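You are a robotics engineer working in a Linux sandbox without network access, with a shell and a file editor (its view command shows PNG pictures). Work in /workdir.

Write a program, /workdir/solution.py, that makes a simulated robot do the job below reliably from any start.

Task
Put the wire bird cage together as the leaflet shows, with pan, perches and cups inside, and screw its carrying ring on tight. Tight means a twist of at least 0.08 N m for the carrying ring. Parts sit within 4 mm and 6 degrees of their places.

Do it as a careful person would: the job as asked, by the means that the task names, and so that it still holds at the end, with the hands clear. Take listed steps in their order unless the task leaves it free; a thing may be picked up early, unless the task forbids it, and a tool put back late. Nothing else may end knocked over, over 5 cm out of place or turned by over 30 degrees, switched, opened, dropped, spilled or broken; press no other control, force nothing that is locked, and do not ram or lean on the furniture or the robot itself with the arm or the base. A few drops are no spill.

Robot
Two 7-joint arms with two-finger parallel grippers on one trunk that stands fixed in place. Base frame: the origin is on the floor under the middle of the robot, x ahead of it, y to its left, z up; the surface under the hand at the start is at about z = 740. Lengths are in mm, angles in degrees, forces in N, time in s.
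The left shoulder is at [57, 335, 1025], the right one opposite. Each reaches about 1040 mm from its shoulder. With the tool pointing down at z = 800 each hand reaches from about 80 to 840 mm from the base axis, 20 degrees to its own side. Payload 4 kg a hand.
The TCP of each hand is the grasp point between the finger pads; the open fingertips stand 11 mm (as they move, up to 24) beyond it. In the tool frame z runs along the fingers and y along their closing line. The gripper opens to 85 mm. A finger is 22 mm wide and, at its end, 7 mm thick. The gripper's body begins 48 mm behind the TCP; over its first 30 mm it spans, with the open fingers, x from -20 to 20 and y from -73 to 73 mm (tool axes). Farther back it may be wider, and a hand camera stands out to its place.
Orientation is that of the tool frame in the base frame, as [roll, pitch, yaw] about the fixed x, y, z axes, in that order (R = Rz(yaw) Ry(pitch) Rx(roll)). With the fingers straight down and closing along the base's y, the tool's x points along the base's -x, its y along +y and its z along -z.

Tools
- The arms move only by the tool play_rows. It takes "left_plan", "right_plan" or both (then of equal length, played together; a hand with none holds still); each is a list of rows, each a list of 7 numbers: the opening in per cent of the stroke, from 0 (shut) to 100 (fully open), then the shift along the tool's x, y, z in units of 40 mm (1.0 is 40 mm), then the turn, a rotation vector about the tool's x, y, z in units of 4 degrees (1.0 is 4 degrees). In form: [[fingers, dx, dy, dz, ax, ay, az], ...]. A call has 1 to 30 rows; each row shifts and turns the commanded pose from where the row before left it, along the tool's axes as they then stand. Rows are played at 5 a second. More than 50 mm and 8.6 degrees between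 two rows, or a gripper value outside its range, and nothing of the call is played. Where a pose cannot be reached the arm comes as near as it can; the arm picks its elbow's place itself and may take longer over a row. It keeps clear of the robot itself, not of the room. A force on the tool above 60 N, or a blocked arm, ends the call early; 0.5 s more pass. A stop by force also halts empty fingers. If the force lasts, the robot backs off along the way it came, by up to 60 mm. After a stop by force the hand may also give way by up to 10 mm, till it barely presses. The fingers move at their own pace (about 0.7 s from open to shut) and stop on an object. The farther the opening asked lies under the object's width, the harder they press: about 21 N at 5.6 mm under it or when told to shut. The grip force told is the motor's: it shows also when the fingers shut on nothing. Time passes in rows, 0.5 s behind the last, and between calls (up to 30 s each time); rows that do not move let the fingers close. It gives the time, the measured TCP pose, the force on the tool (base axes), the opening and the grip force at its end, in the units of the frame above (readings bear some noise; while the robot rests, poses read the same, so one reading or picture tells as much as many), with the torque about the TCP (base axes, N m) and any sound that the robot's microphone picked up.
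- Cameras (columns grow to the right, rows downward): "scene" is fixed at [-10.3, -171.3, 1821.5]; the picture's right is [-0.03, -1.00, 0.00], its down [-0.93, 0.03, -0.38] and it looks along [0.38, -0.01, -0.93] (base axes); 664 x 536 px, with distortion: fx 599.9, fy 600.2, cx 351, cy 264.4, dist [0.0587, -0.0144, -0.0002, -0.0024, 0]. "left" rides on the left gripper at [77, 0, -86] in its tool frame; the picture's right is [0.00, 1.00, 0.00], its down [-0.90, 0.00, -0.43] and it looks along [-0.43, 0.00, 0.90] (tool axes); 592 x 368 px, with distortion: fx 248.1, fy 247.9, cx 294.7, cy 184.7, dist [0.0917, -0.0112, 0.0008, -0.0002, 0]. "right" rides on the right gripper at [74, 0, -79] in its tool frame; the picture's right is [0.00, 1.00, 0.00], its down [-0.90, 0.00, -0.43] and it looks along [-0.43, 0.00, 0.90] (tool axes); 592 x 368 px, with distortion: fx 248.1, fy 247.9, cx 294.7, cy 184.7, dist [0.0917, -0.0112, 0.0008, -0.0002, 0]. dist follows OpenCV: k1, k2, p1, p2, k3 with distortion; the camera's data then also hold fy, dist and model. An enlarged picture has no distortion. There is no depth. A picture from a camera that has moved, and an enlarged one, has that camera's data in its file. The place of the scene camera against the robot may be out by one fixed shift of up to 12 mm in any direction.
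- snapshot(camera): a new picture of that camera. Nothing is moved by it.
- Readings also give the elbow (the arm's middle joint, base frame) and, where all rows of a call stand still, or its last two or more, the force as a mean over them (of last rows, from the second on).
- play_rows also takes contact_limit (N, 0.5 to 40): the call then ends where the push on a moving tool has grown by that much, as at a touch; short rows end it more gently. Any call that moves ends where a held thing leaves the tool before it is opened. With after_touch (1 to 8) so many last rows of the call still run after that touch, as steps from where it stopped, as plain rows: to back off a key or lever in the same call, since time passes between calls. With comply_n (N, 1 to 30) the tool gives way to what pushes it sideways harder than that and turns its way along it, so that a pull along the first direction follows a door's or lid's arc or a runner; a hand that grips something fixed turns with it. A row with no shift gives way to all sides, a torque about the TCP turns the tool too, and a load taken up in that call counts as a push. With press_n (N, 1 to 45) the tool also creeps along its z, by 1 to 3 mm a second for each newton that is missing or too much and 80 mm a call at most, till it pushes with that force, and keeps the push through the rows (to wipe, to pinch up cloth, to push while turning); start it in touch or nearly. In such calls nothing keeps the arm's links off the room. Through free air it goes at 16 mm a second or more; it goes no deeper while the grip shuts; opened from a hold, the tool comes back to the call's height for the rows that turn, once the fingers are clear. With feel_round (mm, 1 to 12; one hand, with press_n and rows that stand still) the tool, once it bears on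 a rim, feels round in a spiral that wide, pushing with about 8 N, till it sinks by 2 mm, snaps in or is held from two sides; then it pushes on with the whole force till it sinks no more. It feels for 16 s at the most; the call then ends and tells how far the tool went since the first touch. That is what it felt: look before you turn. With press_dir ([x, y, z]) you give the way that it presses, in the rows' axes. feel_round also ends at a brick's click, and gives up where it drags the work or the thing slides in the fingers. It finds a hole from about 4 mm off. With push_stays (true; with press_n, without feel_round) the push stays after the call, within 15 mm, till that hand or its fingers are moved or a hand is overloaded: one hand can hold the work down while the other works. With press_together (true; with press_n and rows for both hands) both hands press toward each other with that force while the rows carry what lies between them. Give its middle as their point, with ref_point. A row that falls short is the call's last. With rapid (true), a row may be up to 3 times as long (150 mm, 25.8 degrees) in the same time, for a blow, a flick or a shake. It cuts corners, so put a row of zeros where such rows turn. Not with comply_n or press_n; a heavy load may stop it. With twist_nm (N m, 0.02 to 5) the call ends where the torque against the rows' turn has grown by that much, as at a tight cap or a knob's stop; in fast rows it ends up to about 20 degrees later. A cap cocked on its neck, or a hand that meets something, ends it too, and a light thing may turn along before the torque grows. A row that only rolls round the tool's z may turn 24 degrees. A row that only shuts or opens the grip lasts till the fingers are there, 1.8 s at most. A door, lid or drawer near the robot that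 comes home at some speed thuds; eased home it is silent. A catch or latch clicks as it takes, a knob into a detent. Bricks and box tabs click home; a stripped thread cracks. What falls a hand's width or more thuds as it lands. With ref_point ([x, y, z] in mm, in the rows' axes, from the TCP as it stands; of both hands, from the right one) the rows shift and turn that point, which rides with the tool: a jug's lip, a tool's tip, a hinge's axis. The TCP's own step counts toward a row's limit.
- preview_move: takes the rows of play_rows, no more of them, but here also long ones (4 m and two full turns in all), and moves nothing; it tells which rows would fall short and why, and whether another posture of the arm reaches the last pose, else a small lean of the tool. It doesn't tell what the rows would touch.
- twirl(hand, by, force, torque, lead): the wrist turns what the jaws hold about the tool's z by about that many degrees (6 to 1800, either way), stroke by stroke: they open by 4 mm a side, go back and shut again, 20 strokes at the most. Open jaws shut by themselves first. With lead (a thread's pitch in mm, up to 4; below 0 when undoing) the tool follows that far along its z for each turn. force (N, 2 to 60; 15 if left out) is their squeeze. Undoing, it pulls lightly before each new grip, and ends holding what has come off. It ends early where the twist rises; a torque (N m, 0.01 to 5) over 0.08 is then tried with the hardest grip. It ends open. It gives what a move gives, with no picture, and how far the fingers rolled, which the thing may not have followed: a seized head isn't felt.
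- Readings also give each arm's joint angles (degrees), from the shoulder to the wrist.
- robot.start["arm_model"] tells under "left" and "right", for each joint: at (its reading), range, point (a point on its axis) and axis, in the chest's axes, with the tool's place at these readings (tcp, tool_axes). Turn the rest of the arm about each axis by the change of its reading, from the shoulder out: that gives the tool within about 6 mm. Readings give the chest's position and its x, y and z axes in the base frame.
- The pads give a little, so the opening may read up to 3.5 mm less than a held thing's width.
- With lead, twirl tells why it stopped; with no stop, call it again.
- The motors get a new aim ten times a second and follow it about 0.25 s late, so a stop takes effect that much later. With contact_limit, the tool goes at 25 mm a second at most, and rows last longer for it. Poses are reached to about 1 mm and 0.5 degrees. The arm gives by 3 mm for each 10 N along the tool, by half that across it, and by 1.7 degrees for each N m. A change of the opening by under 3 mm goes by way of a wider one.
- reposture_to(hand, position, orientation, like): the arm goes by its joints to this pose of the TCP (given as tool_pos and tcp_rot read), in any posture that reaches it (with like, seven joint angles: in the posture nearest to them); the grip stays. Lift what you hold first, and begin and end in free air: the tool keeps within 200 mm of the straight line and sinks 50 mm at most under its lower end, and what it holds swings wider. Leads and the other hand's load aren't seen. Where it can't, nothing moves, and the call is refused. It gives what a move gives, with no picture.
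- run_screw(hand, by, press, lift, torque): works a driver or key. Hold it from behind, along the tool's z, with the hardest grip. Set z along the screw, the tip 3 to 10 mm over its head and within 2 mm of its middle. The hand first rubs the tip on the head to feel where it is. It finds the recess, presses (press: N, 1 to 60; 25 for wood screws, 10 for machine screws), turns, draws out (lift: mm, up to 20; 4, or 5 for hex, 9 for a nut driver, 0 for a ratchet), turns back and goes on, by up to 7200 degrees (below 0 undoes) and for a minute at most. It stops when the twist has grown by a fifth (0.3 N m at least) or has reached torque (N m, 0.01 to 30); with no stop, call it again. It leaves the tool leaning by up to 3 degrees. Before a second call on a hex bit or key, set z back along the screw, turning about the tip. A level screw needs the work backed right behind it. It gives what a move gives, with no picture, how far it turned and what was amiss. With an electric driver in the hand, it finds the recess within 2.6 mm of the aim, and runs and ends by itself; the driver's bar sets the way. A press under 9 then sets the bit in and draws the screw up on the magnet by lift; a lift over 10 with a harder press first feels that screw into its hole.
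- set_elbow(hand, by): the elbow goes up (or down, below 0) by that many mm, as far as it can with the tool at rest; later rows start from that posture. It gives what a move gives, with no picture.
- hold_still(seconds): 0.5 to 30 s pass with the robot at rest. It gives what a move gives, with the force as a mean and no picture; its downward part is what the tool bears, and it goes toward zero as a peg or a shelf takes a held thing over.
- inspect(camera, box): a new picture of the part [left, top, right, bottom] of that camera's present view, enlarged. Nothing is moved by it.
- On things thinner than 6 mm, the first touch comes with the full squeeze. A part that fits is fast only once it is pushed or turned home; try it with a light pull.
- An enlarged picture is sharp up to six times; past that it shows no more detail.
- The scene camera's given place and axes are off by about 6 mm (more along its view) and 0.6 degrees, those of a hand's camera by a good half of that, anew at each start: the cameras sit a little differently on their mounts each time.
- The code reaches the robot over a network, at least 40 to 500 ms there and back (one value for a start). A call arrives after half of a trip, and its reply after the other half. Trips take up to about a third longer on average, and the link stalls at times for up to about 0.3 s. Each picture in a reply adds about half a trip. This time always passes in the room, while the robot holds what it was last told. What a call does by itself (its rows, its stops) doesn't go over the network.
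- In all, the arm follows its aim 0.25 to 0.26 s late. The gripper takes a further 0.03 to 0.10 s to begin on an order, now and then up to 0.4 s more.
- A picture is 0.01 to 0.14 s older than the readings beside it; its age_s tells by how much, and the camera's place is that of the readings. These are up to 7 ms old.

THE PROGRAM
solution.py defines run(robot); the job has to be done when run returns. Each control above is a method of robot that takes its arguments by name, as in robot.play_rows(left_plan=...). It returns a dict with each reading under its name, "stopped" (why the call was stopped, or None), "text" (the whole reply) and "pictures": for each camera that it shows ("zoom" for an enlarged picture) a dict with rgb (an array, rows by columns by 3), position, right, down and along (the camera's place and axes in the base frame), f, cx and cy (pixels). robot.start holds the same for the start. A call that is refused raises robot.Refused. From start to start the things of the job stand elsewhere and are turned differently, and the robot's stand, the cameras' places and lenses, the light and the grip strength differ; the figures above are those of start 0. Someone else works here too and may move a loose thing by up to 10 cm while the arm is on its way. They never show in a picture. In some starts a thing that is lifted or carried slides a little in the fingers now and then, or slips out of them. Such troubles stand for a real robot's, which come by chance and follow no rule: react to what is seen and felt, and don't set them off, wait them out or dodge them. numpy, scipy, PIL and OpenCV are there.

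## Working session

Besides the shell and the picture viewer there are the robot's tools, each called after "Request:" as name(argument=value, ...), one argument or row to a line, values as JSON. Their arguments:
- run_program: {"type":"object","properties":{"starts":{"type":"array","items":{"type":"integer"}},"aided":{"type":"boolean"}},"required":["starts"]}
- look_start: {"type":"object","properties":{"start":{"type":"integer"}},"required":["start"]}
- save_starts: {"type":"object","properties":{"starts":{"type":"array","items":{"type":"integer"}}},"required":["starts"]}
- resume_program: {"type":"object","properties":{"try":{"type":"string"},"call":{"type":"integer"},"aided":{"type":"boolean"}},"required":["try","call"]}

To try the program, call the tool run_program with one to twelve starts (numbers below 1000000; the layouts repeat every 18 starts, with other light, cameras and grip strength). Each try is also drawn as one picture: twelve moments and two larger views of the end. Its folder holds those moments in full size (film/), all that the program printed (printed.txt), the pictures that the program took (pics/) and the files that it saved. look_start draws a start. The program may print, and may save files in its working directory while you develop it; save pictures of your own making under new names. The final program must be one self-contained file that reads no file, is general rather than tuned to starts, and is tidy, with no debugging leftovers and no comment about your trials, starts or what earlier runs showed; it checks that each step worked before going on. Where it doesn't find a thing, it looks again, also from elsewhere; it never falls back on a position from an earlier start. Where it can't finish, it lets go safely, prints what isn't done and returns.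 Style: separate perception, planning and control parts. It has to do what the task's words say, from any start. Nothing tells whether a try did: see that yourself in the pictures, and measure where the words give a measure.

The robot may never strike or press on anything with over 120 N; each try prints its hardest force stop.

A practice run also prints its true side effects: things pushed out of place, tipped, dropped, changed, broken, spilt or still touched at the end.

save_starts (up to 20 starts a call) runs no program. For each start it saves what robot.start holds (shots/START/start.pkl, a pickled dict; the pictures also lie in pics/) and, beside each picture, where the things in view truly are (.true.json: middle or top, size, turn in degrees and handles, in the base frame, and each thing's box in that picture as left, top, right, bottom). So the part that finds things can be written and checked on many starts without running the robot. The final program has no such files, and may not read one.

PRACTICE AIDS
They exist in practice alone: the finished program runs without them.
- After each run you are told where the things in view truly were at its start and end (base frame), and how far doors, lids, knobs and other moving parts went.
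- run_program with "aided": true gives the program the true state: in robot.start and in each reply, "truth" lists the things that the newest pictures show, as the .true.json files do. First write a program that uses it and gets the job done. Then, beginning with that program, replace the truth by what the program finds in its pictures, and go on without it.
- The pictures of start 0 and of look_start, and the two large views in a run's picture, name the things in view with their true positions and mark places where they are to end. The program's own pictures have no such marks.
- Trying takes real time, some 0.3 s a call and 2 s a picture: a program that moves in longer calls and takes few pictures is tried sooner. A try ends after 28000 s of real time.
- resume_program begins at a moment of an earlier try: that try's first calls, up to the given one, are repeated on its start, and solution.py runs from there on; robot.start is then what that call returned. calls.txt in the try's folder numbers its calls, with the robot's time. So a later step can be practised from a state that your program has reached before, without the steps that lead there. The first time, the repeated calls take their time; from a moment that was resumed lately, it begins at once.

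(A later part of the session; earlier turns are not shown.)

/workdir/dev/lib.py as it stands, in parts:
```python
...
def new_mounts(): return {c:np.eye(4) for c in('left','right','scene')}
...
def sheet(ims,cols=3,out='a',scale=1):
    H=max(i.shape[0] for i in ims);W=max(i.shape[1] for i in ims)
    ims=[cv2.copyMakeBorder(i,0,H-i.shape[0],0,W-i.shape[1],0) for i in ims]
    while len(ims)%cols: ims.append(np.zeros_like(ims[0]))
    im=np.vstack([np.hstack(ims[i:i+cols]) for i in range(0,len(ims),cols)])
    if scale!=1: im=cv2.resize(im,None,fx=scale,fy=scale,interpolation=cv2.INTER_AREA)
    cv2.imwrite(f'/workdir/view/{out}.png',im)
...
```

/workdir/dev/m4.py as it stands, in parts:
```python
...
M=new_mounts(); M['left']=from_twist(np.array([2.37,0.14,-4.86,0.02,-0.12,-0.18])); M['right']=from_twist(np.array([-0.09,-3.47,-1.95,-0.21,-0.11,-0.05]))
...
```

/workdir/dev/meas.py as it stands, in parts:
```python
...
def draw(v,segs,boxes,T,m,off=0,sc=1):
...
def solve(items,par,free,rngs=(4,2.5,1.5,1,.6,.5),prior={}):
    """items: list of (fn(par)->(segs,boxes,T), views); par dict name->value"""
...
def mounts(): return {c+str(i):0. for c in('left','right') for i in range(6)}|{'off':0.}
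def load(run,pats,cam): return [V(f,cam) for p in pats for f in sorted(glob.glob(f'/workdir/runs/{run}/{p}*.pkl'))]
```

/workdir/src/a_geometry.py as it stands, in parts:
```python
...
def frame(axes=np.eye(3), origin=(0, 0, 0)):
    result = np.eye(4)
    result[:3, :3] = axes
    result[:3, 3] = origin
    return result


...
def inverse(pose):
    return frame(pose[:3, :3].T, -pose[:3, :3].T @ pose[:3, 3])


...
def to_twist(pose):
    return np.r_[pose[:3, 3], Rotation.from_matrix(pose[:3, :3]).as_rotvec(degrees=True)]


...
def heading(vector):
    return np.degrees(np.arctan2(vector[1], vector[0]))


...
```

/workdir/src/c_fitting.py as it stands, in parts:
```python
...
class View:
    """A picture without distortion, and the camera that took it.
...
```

View /workdir/view/a.png

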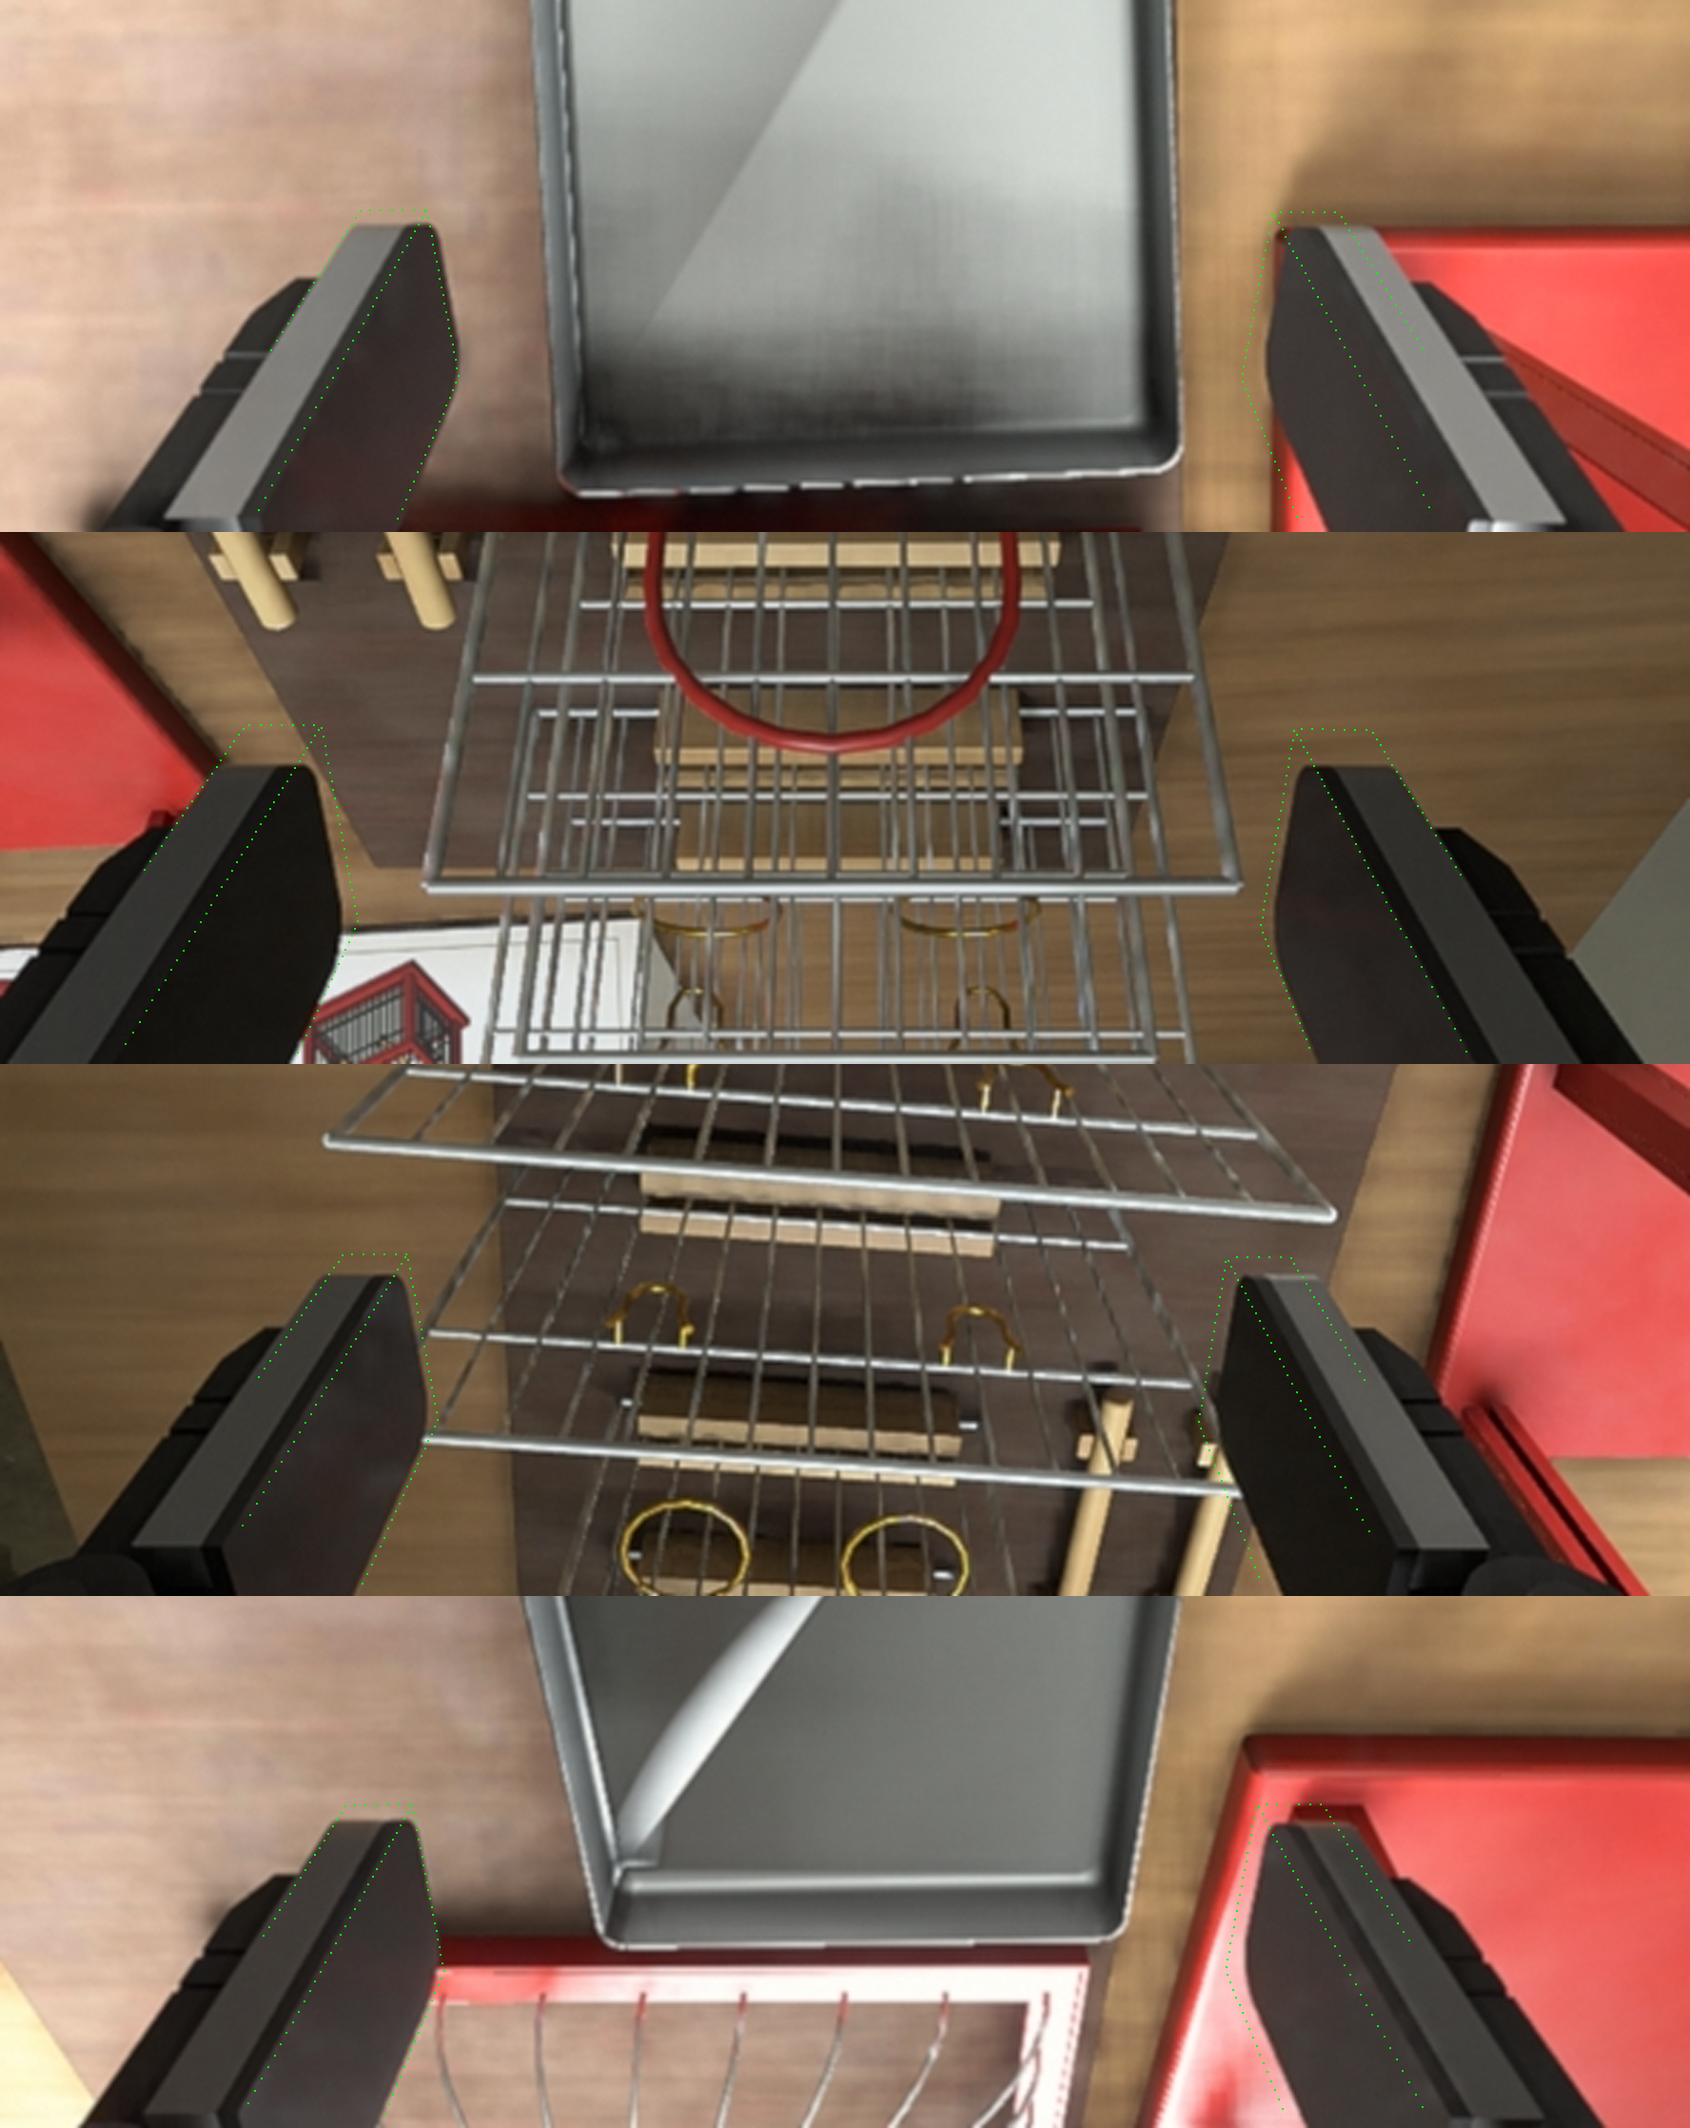

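```bash
cd /workdir && cat > dev/m10.py <<'E'
from lib import *
ims=[]
for s in range(18):
    d=pickle.load(open(f'../shots/{s}/start.pkl','rb'))
    out=[]
    for c in('left','right'):
        T=frame(Rotation.from_euler('xyz',d[c+'_tcp_rot'],degrees=True).as_matrix(),d[c+'_tool_pos'])
        p=d['pictures'][c]; v=View(c,p,new_mounts())
        out.append(f"{to_twist(inverse(T)@v.stated)} f {p['f']:.1f} c {p['cx']:.1f} {p['cy']:.1f} k {p['dist'][0]:.3f}")
        if c=='right' or s<6: ims.append(np.ascontiguousarray(v.rgb[200:,130:460,::-1]))
    print(s,*out)
sheet(ims,6,'a')
E
cd dev && python3 m10.py
```

```text
0 [ 76.9    0.49 -86.4  -19.91 -20.05  88.44] f 248.1 c 294.7 184.7 k 0.092 [ 73.7   -0.5  -79.2  -19.99 -20.04  88.43] f 248.1 c 294.7 184.7 k 0.092
1 [ 76.9    0.6  -86.2  -19.92 -19.92  88.4 ] f 248.1 c 294.7 184.7 k 0.092 [ 76.9   -0.6  -85.9  -19.96 -19.96  88.45] f 248.1 c 294.7 184.7 k 0.092
2 [ 77.45   0.46 -86.24 -19.98 -20.    88.31] f 248.1 c 294.7 184.7 k 0.092 [ 76.4   -0.7  -86.1  -19.97 -20.05  88.34] f 248.1 c 294.7 184.7 k 0.092
3 [ 76.1   -0.1  -86.1  -20.12 -19.99  88.45] f 248.1 c 294.7 184.7 k 0.092 [ 77.3    0.1  -86.   -20.06 -20.01  88.44] f 248.1 c 294.7 184.7 k 0.092
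4 [ 76.1    0.77 -86.2  -19.94 -19.9   88.4 ] f 248.1 c 294.7 184.7 k 0.092 [ 77.55  -0.44 -85.94 -19.95 -19.84  88.43] f 248.1 c 294.7 184.7 k 0.092
5 [ 76.25   0.77 -86.23 -19.99 -19.81  88.46] f 248.1 c 294.7 184.7 k 0.092 [ 77.5   -0.55 -86.2  -20.04 -19.84  88.47] f 248.1 c 294.7 184.7 k 0.092
6 [ 75.9   -0.5  -86.4  -20.02 -20.06  88.43] f 248.1 c 294.7 184.7 k 0.092 [ 76.85   0.37 -85.63 -20.04 -19.98  88.35] f 248.1 c 294.7 184.7 k 0.092
7 [ 77.     0.6  -86.2  -19.93 -19.99  88.39] f 248.1 c 294.7 184.7 k 0.092 [ 76.75  -0.35 -86.03 -19.86 -19.99  88.42] f 248.1 c 294.7 184.7 k 0.092
8 [ 77.4    0.7  -86.3  -20.01 -19.97  88.44] f 248.1 c 294.7 184.7 k 0.092 [ 76.8   -0.43 -85.7  -20.05 -19.96  88.34] f 248.1 c 294.7 184.7 k 0.092
9 [ 77.1   -0.8  -86.4  -20.04 -20.04  88.46] f 248.1 c 294.7 184.7 k 0.092 [ 76.75   0.47 -86.13 -20.08 -19.98  88.39] f 248.1 c 294.7 184.7 k 0.092
10 [ 76.2   -0.8  -86.2  -20.07 -20.05  88.41] f 248.1 c 294.7 184.7 k 0.092 [ 77.05   0.22 -86.33 -20.01 -20.04  88.34] f 248.1 c 294.7 184.7 k 0.092
11 [ 76.6    0.5  -86.4  -19.95 -20.08  88.39] f 248.1 c 294.7 184.7 k 0.092 [ 77.3   -0.1  -85.9  -19.97 -20.07  88.41] f 248.1 c 294.7 184.7 k 0.092
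12 [ 76.6    1.07 -86.5  -20.1  -19.97  88.29] f 248.1 c 294.7 184.7 k 0.092 [ 77.2   -0.5  -86.1  -20.06 -20.02  88.37] f 248.1 c 294.7 184.7 k 0.092
13 [ 76.3    0.8  -86.2  -20.05 -20.07  88.45] f 248.1 c 294.7 184.7 k 0.092 [ 77.35  -0.3  -86.04 -20.02 -20.03  88.5 ] f 248.1 c 294.7 184.7 k 0.092
14 [ 77.6   -0.7  -86.5  -20.04 -19.99  88.29] f 248.1 c 294.7 184.7 k 0.092 [ 76.     0.1  -85.9  -20.05 -19.99  88.3 ] f 248.1 c 294.7 184.7 k 0.092
15 [ 76.7    0.67 -86.3  -20.   -20.08  88.37] f 248.1 c 294.7 184.7 k 0.092 [ 77.1   -0.33 -85.9  -20.   -20.05  88.39] f 248.1 c 294.7 184.7 k 0.092
16 [ 76.1   -0.4  -86.2  -19.97 -20.06  88.4 ] f 248.1 c 294.7 184.7 k 0.092 [ 76.9    0.47 -85.9  -19.97 -20.05  88.32] f 248.1 c 294.7 184.7 k 0.092
17 [ 77.6   -0.7  -86.3  -19.99 -20.    88.4 ] f 248.1 c 294.7 184.7 k 0.092 [ 76.4   -0.03 -85.7  -20.06 -19.99  88.32] f 248.1 c 294.7 184.7 k 0.092
```

View /workdir/view/a.png

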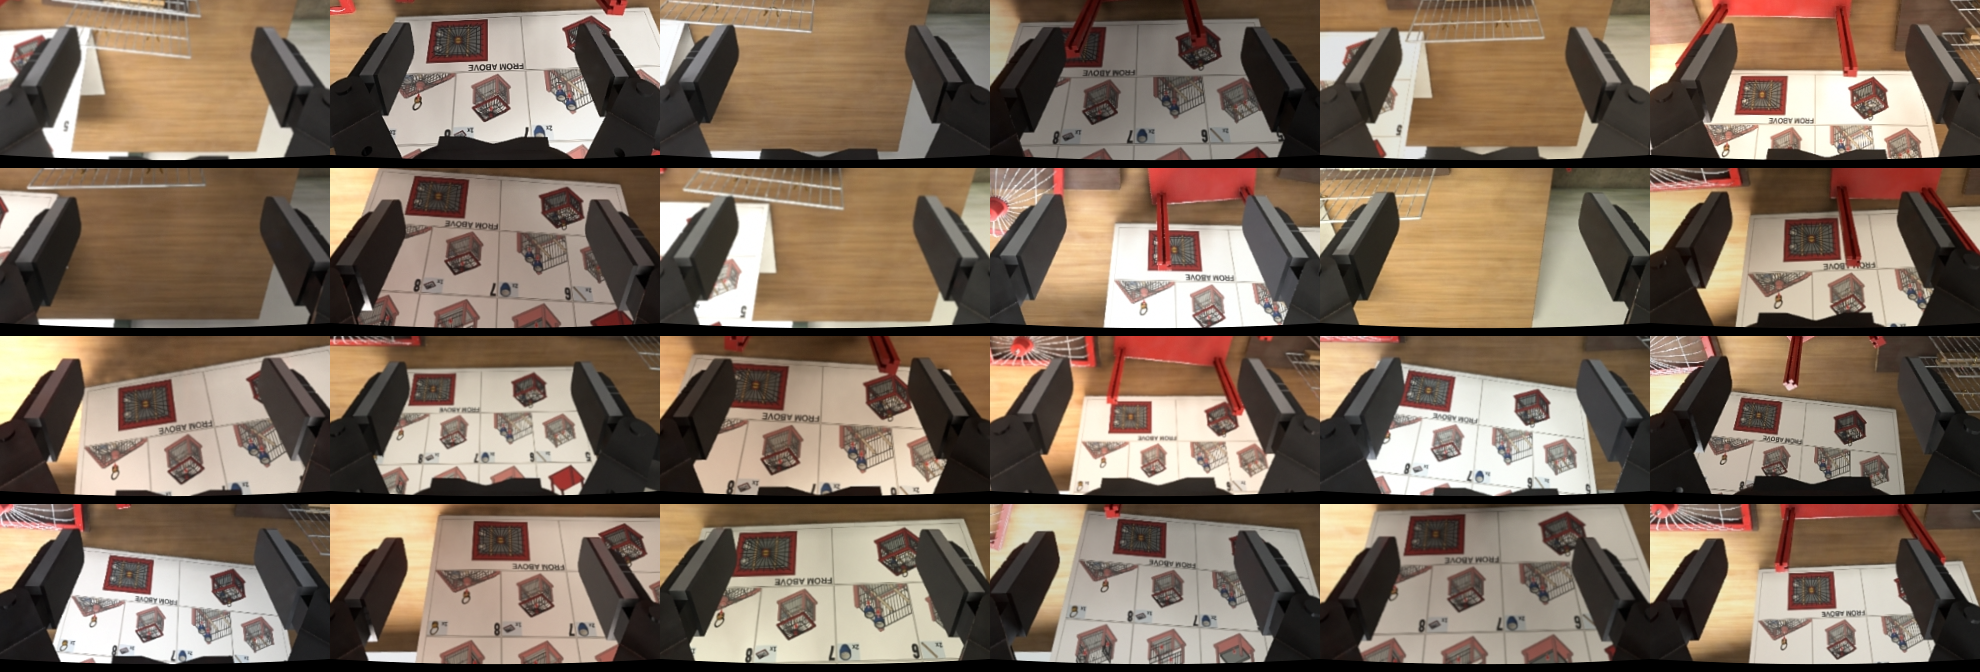

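```bash
cd /workdir && cat > dev/m11.py <<'E'
from lib import *
for run in('007_start16','005_start16'):
  for c in('right','left'):
    A=[];B=[];names=[]
    for f in sorted(glob.glob(f'../runs/{run}/*.pkl')):
        if '_z' in f: continue
        d=pickle.load(open(f,'rb'))
        p,R=d['tool'][c]
        if np.linalg.norm(np.array(d['position'])-p)>130: continue
        off=np.array(d['position'])-p-R@[76.8,0,-86.1]
        v=View(c,d,new_mounts())
        print(c,os.path.basename(f)[:-4].ljust(20),p,'yaw',round(heading(-R[:,0])),'world off',off,'tool off',R.T@off,to_twist(inverse(frame(R,p))@v.stated)[3:])
E
cd dev && python3 m11.py
```

```text
right 000_calright0        [ 418.3 -170.1 1064.8] yaw 0 world off [-0.56  0.7  -0.04] tool off [0.55 0.69 0.1 ] [-19.97 -20.1   88.33]
right 004_calright-90      [ 460.3 -126.5 1065.3] yaw -90 world off [-0.29  0.74  0.05] tool off [ 0.74 -0.29  0.01] [-20.   -20.04  88.36]
right 008_calright180      [ 504.  -169.9 1064.8] yaw 180 world off [-0.37  0.55 -0.1 ] tool off [-0.38 -0.55  0.06] [-20.03 -19.88  88.4 ]
right 012_calright90       [ 461.  -213.2 1066. ] yaw 90 world off [-0.27  0.76 -0.25] tool off [-0.78  0.27  0.17] [-19.86 -19.92  88.39]
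right 016_calright90       [ 460.6 -299.6 1025.1] yaw 90 world off [-0.6   0.63  0.15] tool off [-0.65  0.6   0.07] [-19.97 -19.97  88.41]
left 020_calleft0         [ 420.9 -169.7 1056.9] yaw 0 world off [ 0.56 -0.3   0.25] tool off [-0.53 -0.3  -0.31] [-19.98 -20.04  88.37]
left 024_calleft-90       [ 461.8 -129.7 1057.6] yaw -90 world off [ 0.59 -0.23  0.42] tool off [-0.19  0.59 -0.44] [-20.04 -20.03  88.33]
left 028_calleft180       [ 502.4 -170.6 1057.8] yaw 180 world off [ 0.91 -0.54  0.44] tool off [ 0.95  0.54 -0.35] [-20.   -20.01  88.35]
left 032_calleft90        [ 461.3 -210.9 1058. ] yaw 90 world off [ 0.67 -0.31  0.14] tool off [ 0.32 -0.67 -0.1 ] [-19.97 -19.94  88.35]
left 036_calleft-90       [ 463.8  -45.9 1023.2] yaw -90 world off [ 0.7  -0.23  0.18] tool off [-0.28  0.7  -0.08] [-20.08 -20.03  88.36]
left 040_door             [230.  183.3 938.6] yaw -5 world off [0.8  0.18 0.33] tool off [-0.85  0.25  0.02] [-19.94 -20.09  88.37]
left 042_ringed           [374.3 174.  956.4] yaw -5 world off [ 0.73 -0.31  0.01] tool off [-0.74 -0.24  0.11] [-19.93 -20.03  88.33]
left 045_ringed           [394.3 201.7 956.7] yaw -60 world off [ 0.93 -0.61  0.57] tool off [-1.07  0.51 -0.4 ] [-20.   -20.01  88.34]
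left 048_long             [435.3 166.7 979.8] yaw -5 world off [0.52 0.07 0.37] tool off [-0.57  0.12 -0.28] [-19.97 -20.11  88.31]
left 051_long             [601.9 201.1 981.2] yaw -130 world off [ 0.65 -0.31  0.26] tool off [ 0.14  0.7  -0.28] [-20.1  -19.97  88.36]
left 054_long             [599.6 156.8 990.3] yaw -180 world off [ 0.65 -0.6   0.2 ] tool off [ 0.65  0.6  -0.2 ] [-19.95 -19.94  88.39]
right 000_basetop          [ 487.3 -168.3 1008. ] yaw 0 world off [-0.41  0.49  0.08] tool off [0.41 0.49 0.09] [-19.95 -20.11  88.34]
right 006_post             [ 558.5 -266.5  962.8] yaw 0 world off [ 0.01  0.5  -0.05] tool off [-0.02  0.5   0.04] [-19.95 -20.    88.39]
right 008_baseobl          [ 361.4 -175.6 1035.3] yaw 0 world off [-0.24  0.45 -0.24] tool off [0.28 0.45 0.2 ] [-19.93 -20.01  88.35]
right 012_rooftop          [ 546.2 -429.   917.9] yaw 0 world off [-0.29  0.5  -0.45] tool off [0.09 0.5  0.52] [-19.99 -20.02  88.39]
right 016_roofside         [ 407.  -422.8  907.1] yaw 0 world off [-0.33  0.42 -0.04] tool off [ 0.31  0.42 -0.13] [-19.95 -19.98  88.39]
right 020_ringtop          [ 504.4 -646.1  940.8] yaw 0 world off [-0.47  0.7  -0.26] tool off [0.4  0.7  0.36] [-19.97 -20.1   88.41]
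right 022_ringside         [ 442.3 -677.5  852.9] yaw -20 world off [-0.34  0.55 -0.31] tool off [0.59 0.4  0.07] [-20.   -20.03  88.3 ]
right 024_ringside2        [ 484.3 -644.4  852. ] yaw -80 world off [-0.8   0.73  0.1 ] tool off [ 0.74 -0.66 -0.44] [-20.06 -19.97  88.36]
right 026_cuptop           [ 339.3 -670.3  822.8] yaw -30 world off [-0.51  0.24 -0.38] tool off [ 0.36 -0.05  0.57] [-20.04 -20.1   88.31]
right 029_cupside          [ 292.6 -618.6  847.9] yaw -60 world off [-0.35  0.35 -0.48] tool off [ 0.6  -0.13  0.29] [-20.06 -19.98  88.39]
right 032_pantop           [ 355.6 -376.6  879.1] yaw 0 world off [-0.43  1.04 -0.29] tool off [0.28 1.04 0.44] [-19.95 -20.04  88.39]
right 035_panside          [ 288.4 -380.   871.8] yaw 1 world off [-0.31  0.39 -0.38] tool off [0.37 0.4  0.32] [-19.97 -19.95  88.42]
left 038_racktop          [ 434.8  140.6 1021.2] yaw 0 world off [ 0.64 -0.44  0.23] tool off [-0.55 -0.44 -0.39] [-19.99 -20.05  88.39]
left 040_door             [225.3 187.9 987.6] yaw -5 world off [ 1.1  -0.35  0.34] tool off [-1.18 -0.25 -0.04] [-20.01 -20.03  88.37]
left 042_ringedtop        [446.7 165.8 959.2] yaw -5 world off [ 1.2  -0.42  0.27] tool off [-1.02 -0.31 -0.74] [-20.05 -20.05  88.42]
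left 044_longtop          [558.4 157.6 959.9] yaw -5 world off [ 0.78 -0.35 -0.01] tool off [-0.75 -0.28 -0.32] [-20.06 -20.08  88.42]
left 046_perchtop         [366.7  46.2 942. ] yaw -5 world off [ 0.28 -0.11  0.39] tool off [-0.11 -0.09 -0.47] [-20.   -20.08  88.33]
left 048_rackside         [ 434.2  262.8 1021.7] yaw -75 world off [ 0.85 -0.52  0.32] tool off [-0.78  0.67 -0.19] [-20.01 -20.01  88.43]
```

```bash
cd /workdir && cat dev/meas.py dev/m5.py dev/m6.py
```

```text
"dev only: measure shape parameters from stored pictures"
import sys,pickle,glob; sys.path.insert(0,'/workdir/src')
from a_geometry import *
from scipy.optimize import least_squares
np.set_printoptions(precision=2,suppress=True,linewidth=170)
class V:
    def __init__(s,f,cam):
        p=pickle.load(open(f,'rb')); s.name=f.split('/')[-1][:-4]; s.cam=cam; s.p=p
        s.f,s.cx,s.cy=p['f'],p['cx'],p['cy']; im=p['rgb']
        if 'dist' in p:
            K=np.array([[p['f'],0,p['cx']],[0,p['fy'],p['cy']],[0,0,1]]);K2=K.copy();K2[1,1]=p['f']
            im=cv2.undistort(im,K,np.array(p['dist']),None,K2)
        s.rgb=im; s.im=cv2.GaussianBlur(im.astype(np.float32),(0,0),0.8)
        U,_,W=np.linalg.svd(np.array([p['right'],p['down'],p['along']]).T); s.T=frame(U@W,p['position'])
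    def proj(s,P,m,off=0):
        q=carry(inverse(s.T@from_twist(m)),P); return q[:,:2]/q[:,2:]*s.f+[s.cx+off,s.cy+off],q[:,2]
def hidden(P,eye,boxes):
    d=eye-P; P=P+unit(d)*0.3; h=np.zeros(len(P),bool); d=np.where(abs(d)<1e-9,1e-9,d)
    for lo,hi in boxes:
        a=(np.array(lo)+.15-P)/d;b=(np.array(hi)-.15-P)/d
        t0=np.minimum(a,b).max(1);t1=np.maximum(a,b).min(1); h|=(t1>np.maximum(t0,0))&(t0<1)
    return h
def associate(v,segs,boxes,T,m,off,rng,step=2.):
    "segs: (n,7) a,b,r -> seg index, fraction, measured uv"
    idx=[];fr=[]
    for i,sg in enumerate(segs):
        n=max(1,int(np.linalg.norm(sg[3:6]-sg[:3])/step)); idx+=[i]*n; fr+=list((np.arange(n)+.5)/n)
    idx=np.array(idx);fr=np.array(fr); A=segs[idx,:3];B=segs[idx,3:6];P=A+(B-A)*fr[:,None]
    eye=carry(inverse(T),(v.T@from_twist(m))[:3,3])
    uv,z=v.proj(carry(T,P),m,off); uv2,_=v.proj(carry(T,P+unit(B-A)*.5),m,off); H,W=v.im.shape[:2]
    ok=(z>10)&(uv[:,0]>4)&(uv[:,0]<W-4)&(uv[:,1]>4)&(uv[:,1]<H-4)&~hidden(P,eye,boxes)&(np.linalg.norm(uv2-uv,axis=1)>.15*v.f/z)
    idx,fr,uv,uv2,z=idx[ok],fr[ok],uv[ok],uv2[ok],z[ok]
    if not len(idx): return idx,fr,uv,uv
    t=unit(uv2-uv);n=t[:,::-1]*[1,-1]; sc=v.f/z; rho=segs[idx,6]*sc
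    S=np.linspace(-1,1,41)[None]*np.maximum(rng*sc,1.5)[:,None]
    def g(S):
        def I(S):
            o=0
            for l in(-1.5,0,1.5):
                q=(uv[:,None]+S[...,None]*n[:,None]+l*t[:,None]).astype(np.float32); o=o+cv2.remap(v.im,q[...,0],q[...,1],cv2.INTER_LINEAR,borderMode=cv2.BORDER_REPLICATE)
            return o/3
        return np.linalg.norm(I(S+.7)-I(S-.7),axis=-1)
    r=np.sqrt(g(S-rho[:,None])*g(S+rho[:,None])); k=r.argmax(1); j=np.arange(len(k))
    ok=(k>0)&(k<40)&(r[j,k]>8); k=np.clip(k,1,39); a,b,c=r[j,k-1],r[j,k],r[j,k+1]
    s=S[j,k]+(S[:,1]-S[:,0])*np.clip(.5*(a-c)/(a-2*b+c-1e-9),-.5,.5)
    return idx[ok],fr[ok],(uv+s[:,None]*n)[ok],n[ok]
def draw(v,segs,boxes,T,m,off=0,sc=1):
    im=cv2.resize(v.rgb[:,:,::-1],None,fx=sc,fy=sc,interpolation=cv2.INTER_CUBIC); eye=carry(inverse(T),(v.T@from_twist(m))[:3,3])
    for sg in segs:
        n=max(2,int(np.linalg.norm(sg[3:6]-sg[:3])/1.0)); P=sg[:3]+(sg[3:6]-sg[:3])*np.linspace(0,1,n)[:,None]
        P=P[~hidden(P,eye,boxes)]
        if len(P):
            uv,z=v.proj(carry(T,P),m,off)
            for u in ((uv[z>10]+.5)*sc-.5):
                if 0<=u[0]<im.shape[1]-1 and 0<=u[1]<im.shape[0]-1: im[int(u[1]+.5),int(u[0]+.5)]=(0,255,0)
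    return im
def solve(items,par,free,rngs=(4,2.5,1.5,1,.6,.5),prior={}):
    """items: list of (fn(par)->(segs,boxes,T), views); par dict name->value"""
    def mount(p,c): return np.array([p[c+str(i)] for i in range(6)])
    for rng in rngs:
        obs=[]
        for k,(fn,views) in enumerate(items):
            segs,boxes,T=fn(par)
            for v in views: obs.append((k,v,*associate(v,segs,boxes,T,mount(par,v.cam),par['off'],rng)))
        obs=[o for o in obs if len(o[2])]
        def res(x,split=False):
            p=dict(par,**dict(zip(free,x))); M=[fn(p) for fn,_ in items]; out=[]
            for k,v,idx,fr,uv,n in obs:
                segs,_,T=M[k]; P=segs[idx,:3]+(segs[idx,3:6]-segs[idx,:3])*fr[:,None]
                q,z=v.proj(carry(T,P),mount(p,v.cam),p['off']); out.append(((q-uv)*n).sum(1)*z/v.f)
            if split: return out
            return np.concatenate(out+[[(p[k]-m)/s*.2 for k,(m,s) in prior.items() if k in free]])
        x=np.array([par[k] for k in free],float); npri=sum(k in free for k in prior)
        r0=res(x); J=np.array([(res(x+1e-3*e)-r0)/1e-3 for e in np.eye(len(x))]).T; d=np.zeros(len(x))
        for it in range(15):
            e=r0+J@d; w=1/(1+(e/(rng/4))**2)
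            if npri: w[-npri:]=1
            d=-np.linalg.solve(J.T@(J*w[:,None])+1e-6*np.eye(len(x)),J.T@(w*r0))
        x=x+d; par=dict(par,**dict(zip(free,x)))
    for o,e in zip(obs,res(x,True)): print(f'{o[1].name[:3]}:{np.median(abs(e)):.2f}',end=' ')
    print({k:round(float(par[k]),2) for k in free})
    return par
def loop(pts,r=0,closed=True):
    pts=np.array(pts,float); n=len(pts); return [np.r_[pts[i],pts[(i+1)%n],r] for i in range(n if closed else n-1)]
def mounts(): return {c+str(i):0. for c in('left','right') for i in range(6)}|{'off':0.}
def load(run,pats,cam): return [V(f,cam) for p in pats for f in sorted(glob.glob(f'/workdir/runs/{run}/{p}*.pkl'))]
from m4 import *
import meas
def grid(p,w):
    L=loop([(-w,0,p['zb']),(w,0,p['zb']),(w,0,p['zt']),(-w,0,p['zt'])],p['rf'])
    n=4 if w<70 else 6
    L+=[(k*p['pitch'],0,4,k*p['pitch'],0,136,p['rb']) for k in range(-n,n+1)]
    L+=[(-w+3,0,z,w-3,0,z,p['rr']) for z in (p['z1'],p['z2'])]
    return L
P=dict(zb=1.5,zt=138.5,rf=1.5,pitch=13.5,rb=.9,rr=1.2,z1=29,z2=100,ws=64.5,wl=94.5,rx=30,ry=22,rz=101,rR=17.3,hx=40,hy=8,hz=93,hR=6.5,ht=103,hw=8.6,hm=98)
def rings(p): return [l for s in(-1,1) for l in circle(p['rR'],shift(s*p['rx'],p['ry'],p['rz']),1.0,16)]
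def hooks(p):
    L=[]
    for s in(-1,1):
        a=np.radians(np.arange(180,361,30)); pts=[(-p['hw'],p['ht']),(-p['hR'],p['hm'])]+[(p['hR']*np.cos(t),p['hz']+p['hR']*np.sin(t)) for t in a]+[(p['hR'],p['hm']),(p['hw'],p['ht'])]
        L+=chain([(s*p['hx']+x,p['hy'],z) for x,z in pts],1.0)
    return L
if __name__=='__main__':
  ims=[]; poses={}; V={}
  for name,pats,w,c,tl,off in(('door',['041'],64.5,(322,177,819),4,0),('ringed',['043','046','044','047'],64.5,(418,169,817),-6,19.5),('long',['052','055','056','053'],94.5,(565,156,819),-4,4)):
    vs=loadv('007_start16',pats,'left',M)
    g=shift(.8,-.7,.7)@level(*c,-94.7)@turn(X,tl)@shift(0,-off,-70)
    f=locate(vs,Shape(grid(P,w)),g,(1.5,2,.7,1,.2,.6)); print(name,pstr(f.pose),f.quality); poses[name]=f.pose; V[name]=meas.load('007_start16',pats,'left')
  par=meas.mounts()|P|{'off':-.5}|{f'left{i}':v for i,v in enumerate(to_twist(M['left']))}|{f'{n}_{i}':0. for n in poses for i in range(6)}
  def mk(n,extra):
    return lambda p:(np.array(grid(p,p['wl'] if n=='long' else p['ws'])+(extra(p) if extra else [])),[],poses[n]@from_twist(np.array([p[f'{n}_{i}'] for i in range(6)])))
  items=[(mk('ringed',None),V['ringed']),(mk('long',None),V['long'])]
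  fr=[f'{n}_{i}' for n in('ringed','long') for i in range(6)]
  par=meas.solve(items,par,fr+['zb','rf','pitch','z1','z2','ws','wl'][::1][:1]+['pitch','z1','z2','ws','wl'],rngs=(2,1.5,1,.7,.6))
  T=lambda n:poses[n]@from_twist(np.array([par[f'{n}_{i}'] for i in range(6)]))
  par=meas.solve([(lambda p:(np.array(rings(p)),[],T('ringed')),V['ringed'])],par,['rx','ry','rz','rR'],rngs=(3,2,1.5,1,.7))
  par=meas.solve([(lambda p:(np.array(hooks(p)),[],T('long')),V['long'])],par,['hx','hy','hz','hR','ht','hw'],rngs=(3,2,1.5,1,.7))
  for n in('ringed','long'): print(pstr(T(n)))
  vs=loadv('007_start16',['044','047','053','056'],'left',M)
  S1=Shape(grid(par,par['ws'])+rings(par)); S2=Shape(grid(par,par['wl'])+hooks(par))
  sheet([overlay(v,[(S1,T('ringed')),] if i<2 else [(S2,T('long'))],1.5) for i,v in enumerate(vs)],2)
from m5 import *
P.update(rf=1.3,rb=.85,rr=1.05,pitch=13.43,z1=28.9,z2=99.8,ws=65,wl=95.1,zb=1.3,zt=138.6)
ims=[]
vs=loadv('007_start16',['052','055','056','053','050'],'left',M)
f=locate(vs[:4],Shape(grid(P,95.1)),level(557,156.1,750.4,-94.7)@turn(X,-4.3),(1,1,1,.5,.3,.5)); print(pstr(f.pose),f.quality)
ims.append(rect(vs[3],f.pose,(-58,-24),(76,112),12,7.8)); ims.append(rect(vs[2],f.pose,(-58,-24),(76,112),12,7.8))
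vs=loadv('007_start16',['041'],'left',M)+loadv('005_start16',['041','039','049','050'],'left',M)
Q=dict(P); L=loop([(-65,0,1.3),(65,0,1.3),(65,0,138.6),(-65,0,138.6)],1.3)+[(k*13.43,0,4,k*13.43,0,136,.85) for k in range(-4,5)]
f=locate(vs,Shape(L),level(327.5,176,750,-94.6)@turn(X,4),(1.5,1.5,.5,.7,.2,.5)); print(pstr(f.pose),f.quality)
ims.append(rect(vs[0],f.pose,(-72,72),(-4,144),3))
# rack from above
R=level(429.8,132.3,740.7,-94.6)
v=loadv('005_start16',['039'],'left',M)[0]
def top(v,T,xr,yr,s,z): return rect(v,T@shift(0,0,z)@turn(X,-90),xr,yr,s)
ims2=[top(v,R,(-150,150),(-175,175),2,9),top(v,R,(-150,150),(-175,175),2,31)]
v=loadv('005_start16',['047'],'left',M)[0]
ims2.append(top(v,R,(0,150),(-175,0),4,24))
sheet(ims,3,'a'); sheet(ims2,3,'b')
```

```bash
cd /workdir && cat > dev/m12.py <<'E'
from m5 import *
par=meas.mounts()|{'off':-.5}|{f'{c}{i}':v for c in('left','right') for i,v in enumerate(to_twist(M[c]))}
def pads(p):
    L=[];g=p['g'];t=p['t'];w=p['w']
    for s in(-1,1):
        L+=[(w-3,s*g,t,-w+3,s*g,t,0),(-w,s*g,t-3,-w,s*g,t-33,0),(w,s*(g+2),p['t2'],w,s*(g+5.5),p['t2'],0),
            (w,s*p['o'],t-1.5,w,s*p['o'],t-7,0),(w,s*p['i'],t-3,w,s*p['i'],t-35,0),(w,s*(g+2),p['root'],w,s*(g+6),p['root'],0),(w,s*p['o2'],t-12,w,s*p['o2'],t-35,0)]
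    return np.array(L)
items=[];fr=[]
for c,run,pats in(('right','005_start16',['033','036','013','017']),('left','007_start16',['041','043','046','052','055'])):
    vs=meas.load(run,pats,c)
    for v in vs:
        p,R=v.p['tool'][c]; v.T=frame(Rotation.from_rotvec([-19.98,-20.0,88.37],degrees=True).as_matrix(),[76.8,0,-86.1]); print(v.name,v.f)
    items.append((lambda p:(pads(p),[],np.eye(4)),vs))
p=par|dict(g=42.55,t=11,w=11,t2=11,o=49.1,o2=49.1,i=43.8,root=-26.5)
mm=[f'{c}{i}' for c in('left','right') for i in range(3)]; mr=[f'{c}{i}' for c in('left','right') for i in range(3,6)]
p=meas.solve(items,p,mm,rngs=(3,2,1,.6))
p=meas.solve(items,p,mm+['t2','o','i','root','o2'],rngs=(1,.6,.4,.3))
p=meas.solve(items,p,mm+['t2','o','i','root','o2','w'],rngs=(.4,.3))
p=meas.solve(items,p,mm+mr+['t2','o','i','root','o2','w'],rngs=(.4,.3))
ims=[meas.draw(v,pads(p),[],np.eye(4),np.array([p[f'{v.cam}{i}'] for i in range(6)]),-.5,3)[560:] for v in (items[0][1][0],items[1][1][4])]
sheet(ims,1,'a')
E
cd dev && python3 m12.py
```

```text
033_pantop_z0 409.8
036_panside_z0 409.8
013_rooftop_z0 409.7
017_roofside_z0 460.2
041_door_z0 483.3
043_ringed_z0 485.7
046_ringed_z0 483.4
052_long_z0 409.7
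055_long_z0 409.7
033:0.06 036:0.08 013:0.07 017:0.09 041:0.09 043:0.09 046:0.08 052:0.09 055:0.08 {'left0': 2.44, 'left1': 0.17, 'left2': -2.09, 'right0': -0.43, 'right1': -2.96, 'right2': 0.54}
033:0.03 036:0.02 013:0.03 017:0.02 041:0.02 043:0.03 046:0.02 052:0.03 055:0.03 {'left0': 2.43, 'left1': 0.09, 'left2': -2.12, 'right0': -0.43, 'right1': -3.02, 'right2': 0.49, 't2': 10.26, 'o': 48.94, 'i': 43.95, 'root': -26.5, 'o2': 49.05}
033:0.02 036:0.03 013:0.02 017:0.02 041:0.02 043:0.02 046:0.02 052:0.03 055:0.02 {'left0': 2.46, 'left1': -0.39, 'left2': -2.37, 'right0': -0.43, 'right1': -3.52, 'right2': 0.24, 't2': 11.94, 'o': 49.71, 'i': 44.68, 'root': -25.52, 'o2': 49.86, 'w': 10.44}
033:0.02 036:0.02 013:0.02 017:0.02 041:0.01 043:0.02 046:0.02 052:0.02 055:0.02 {'left0': 2.7, 'left1': 0.11, 'left2': -2.17, 'right0': -0.68, 'right1': -2.83, 'right2': 0.41, 'left3': 0.03, 'left4': -0.18, 'left5': -0.02, 'right3': -0.08, 'right4': -0.04, 'right5': -0.16, 't2': 10.77, 'o': 48.99, 'i': 44.03, 'root': -26.41, 'o2': 49.13, 'w': 10.93}
```

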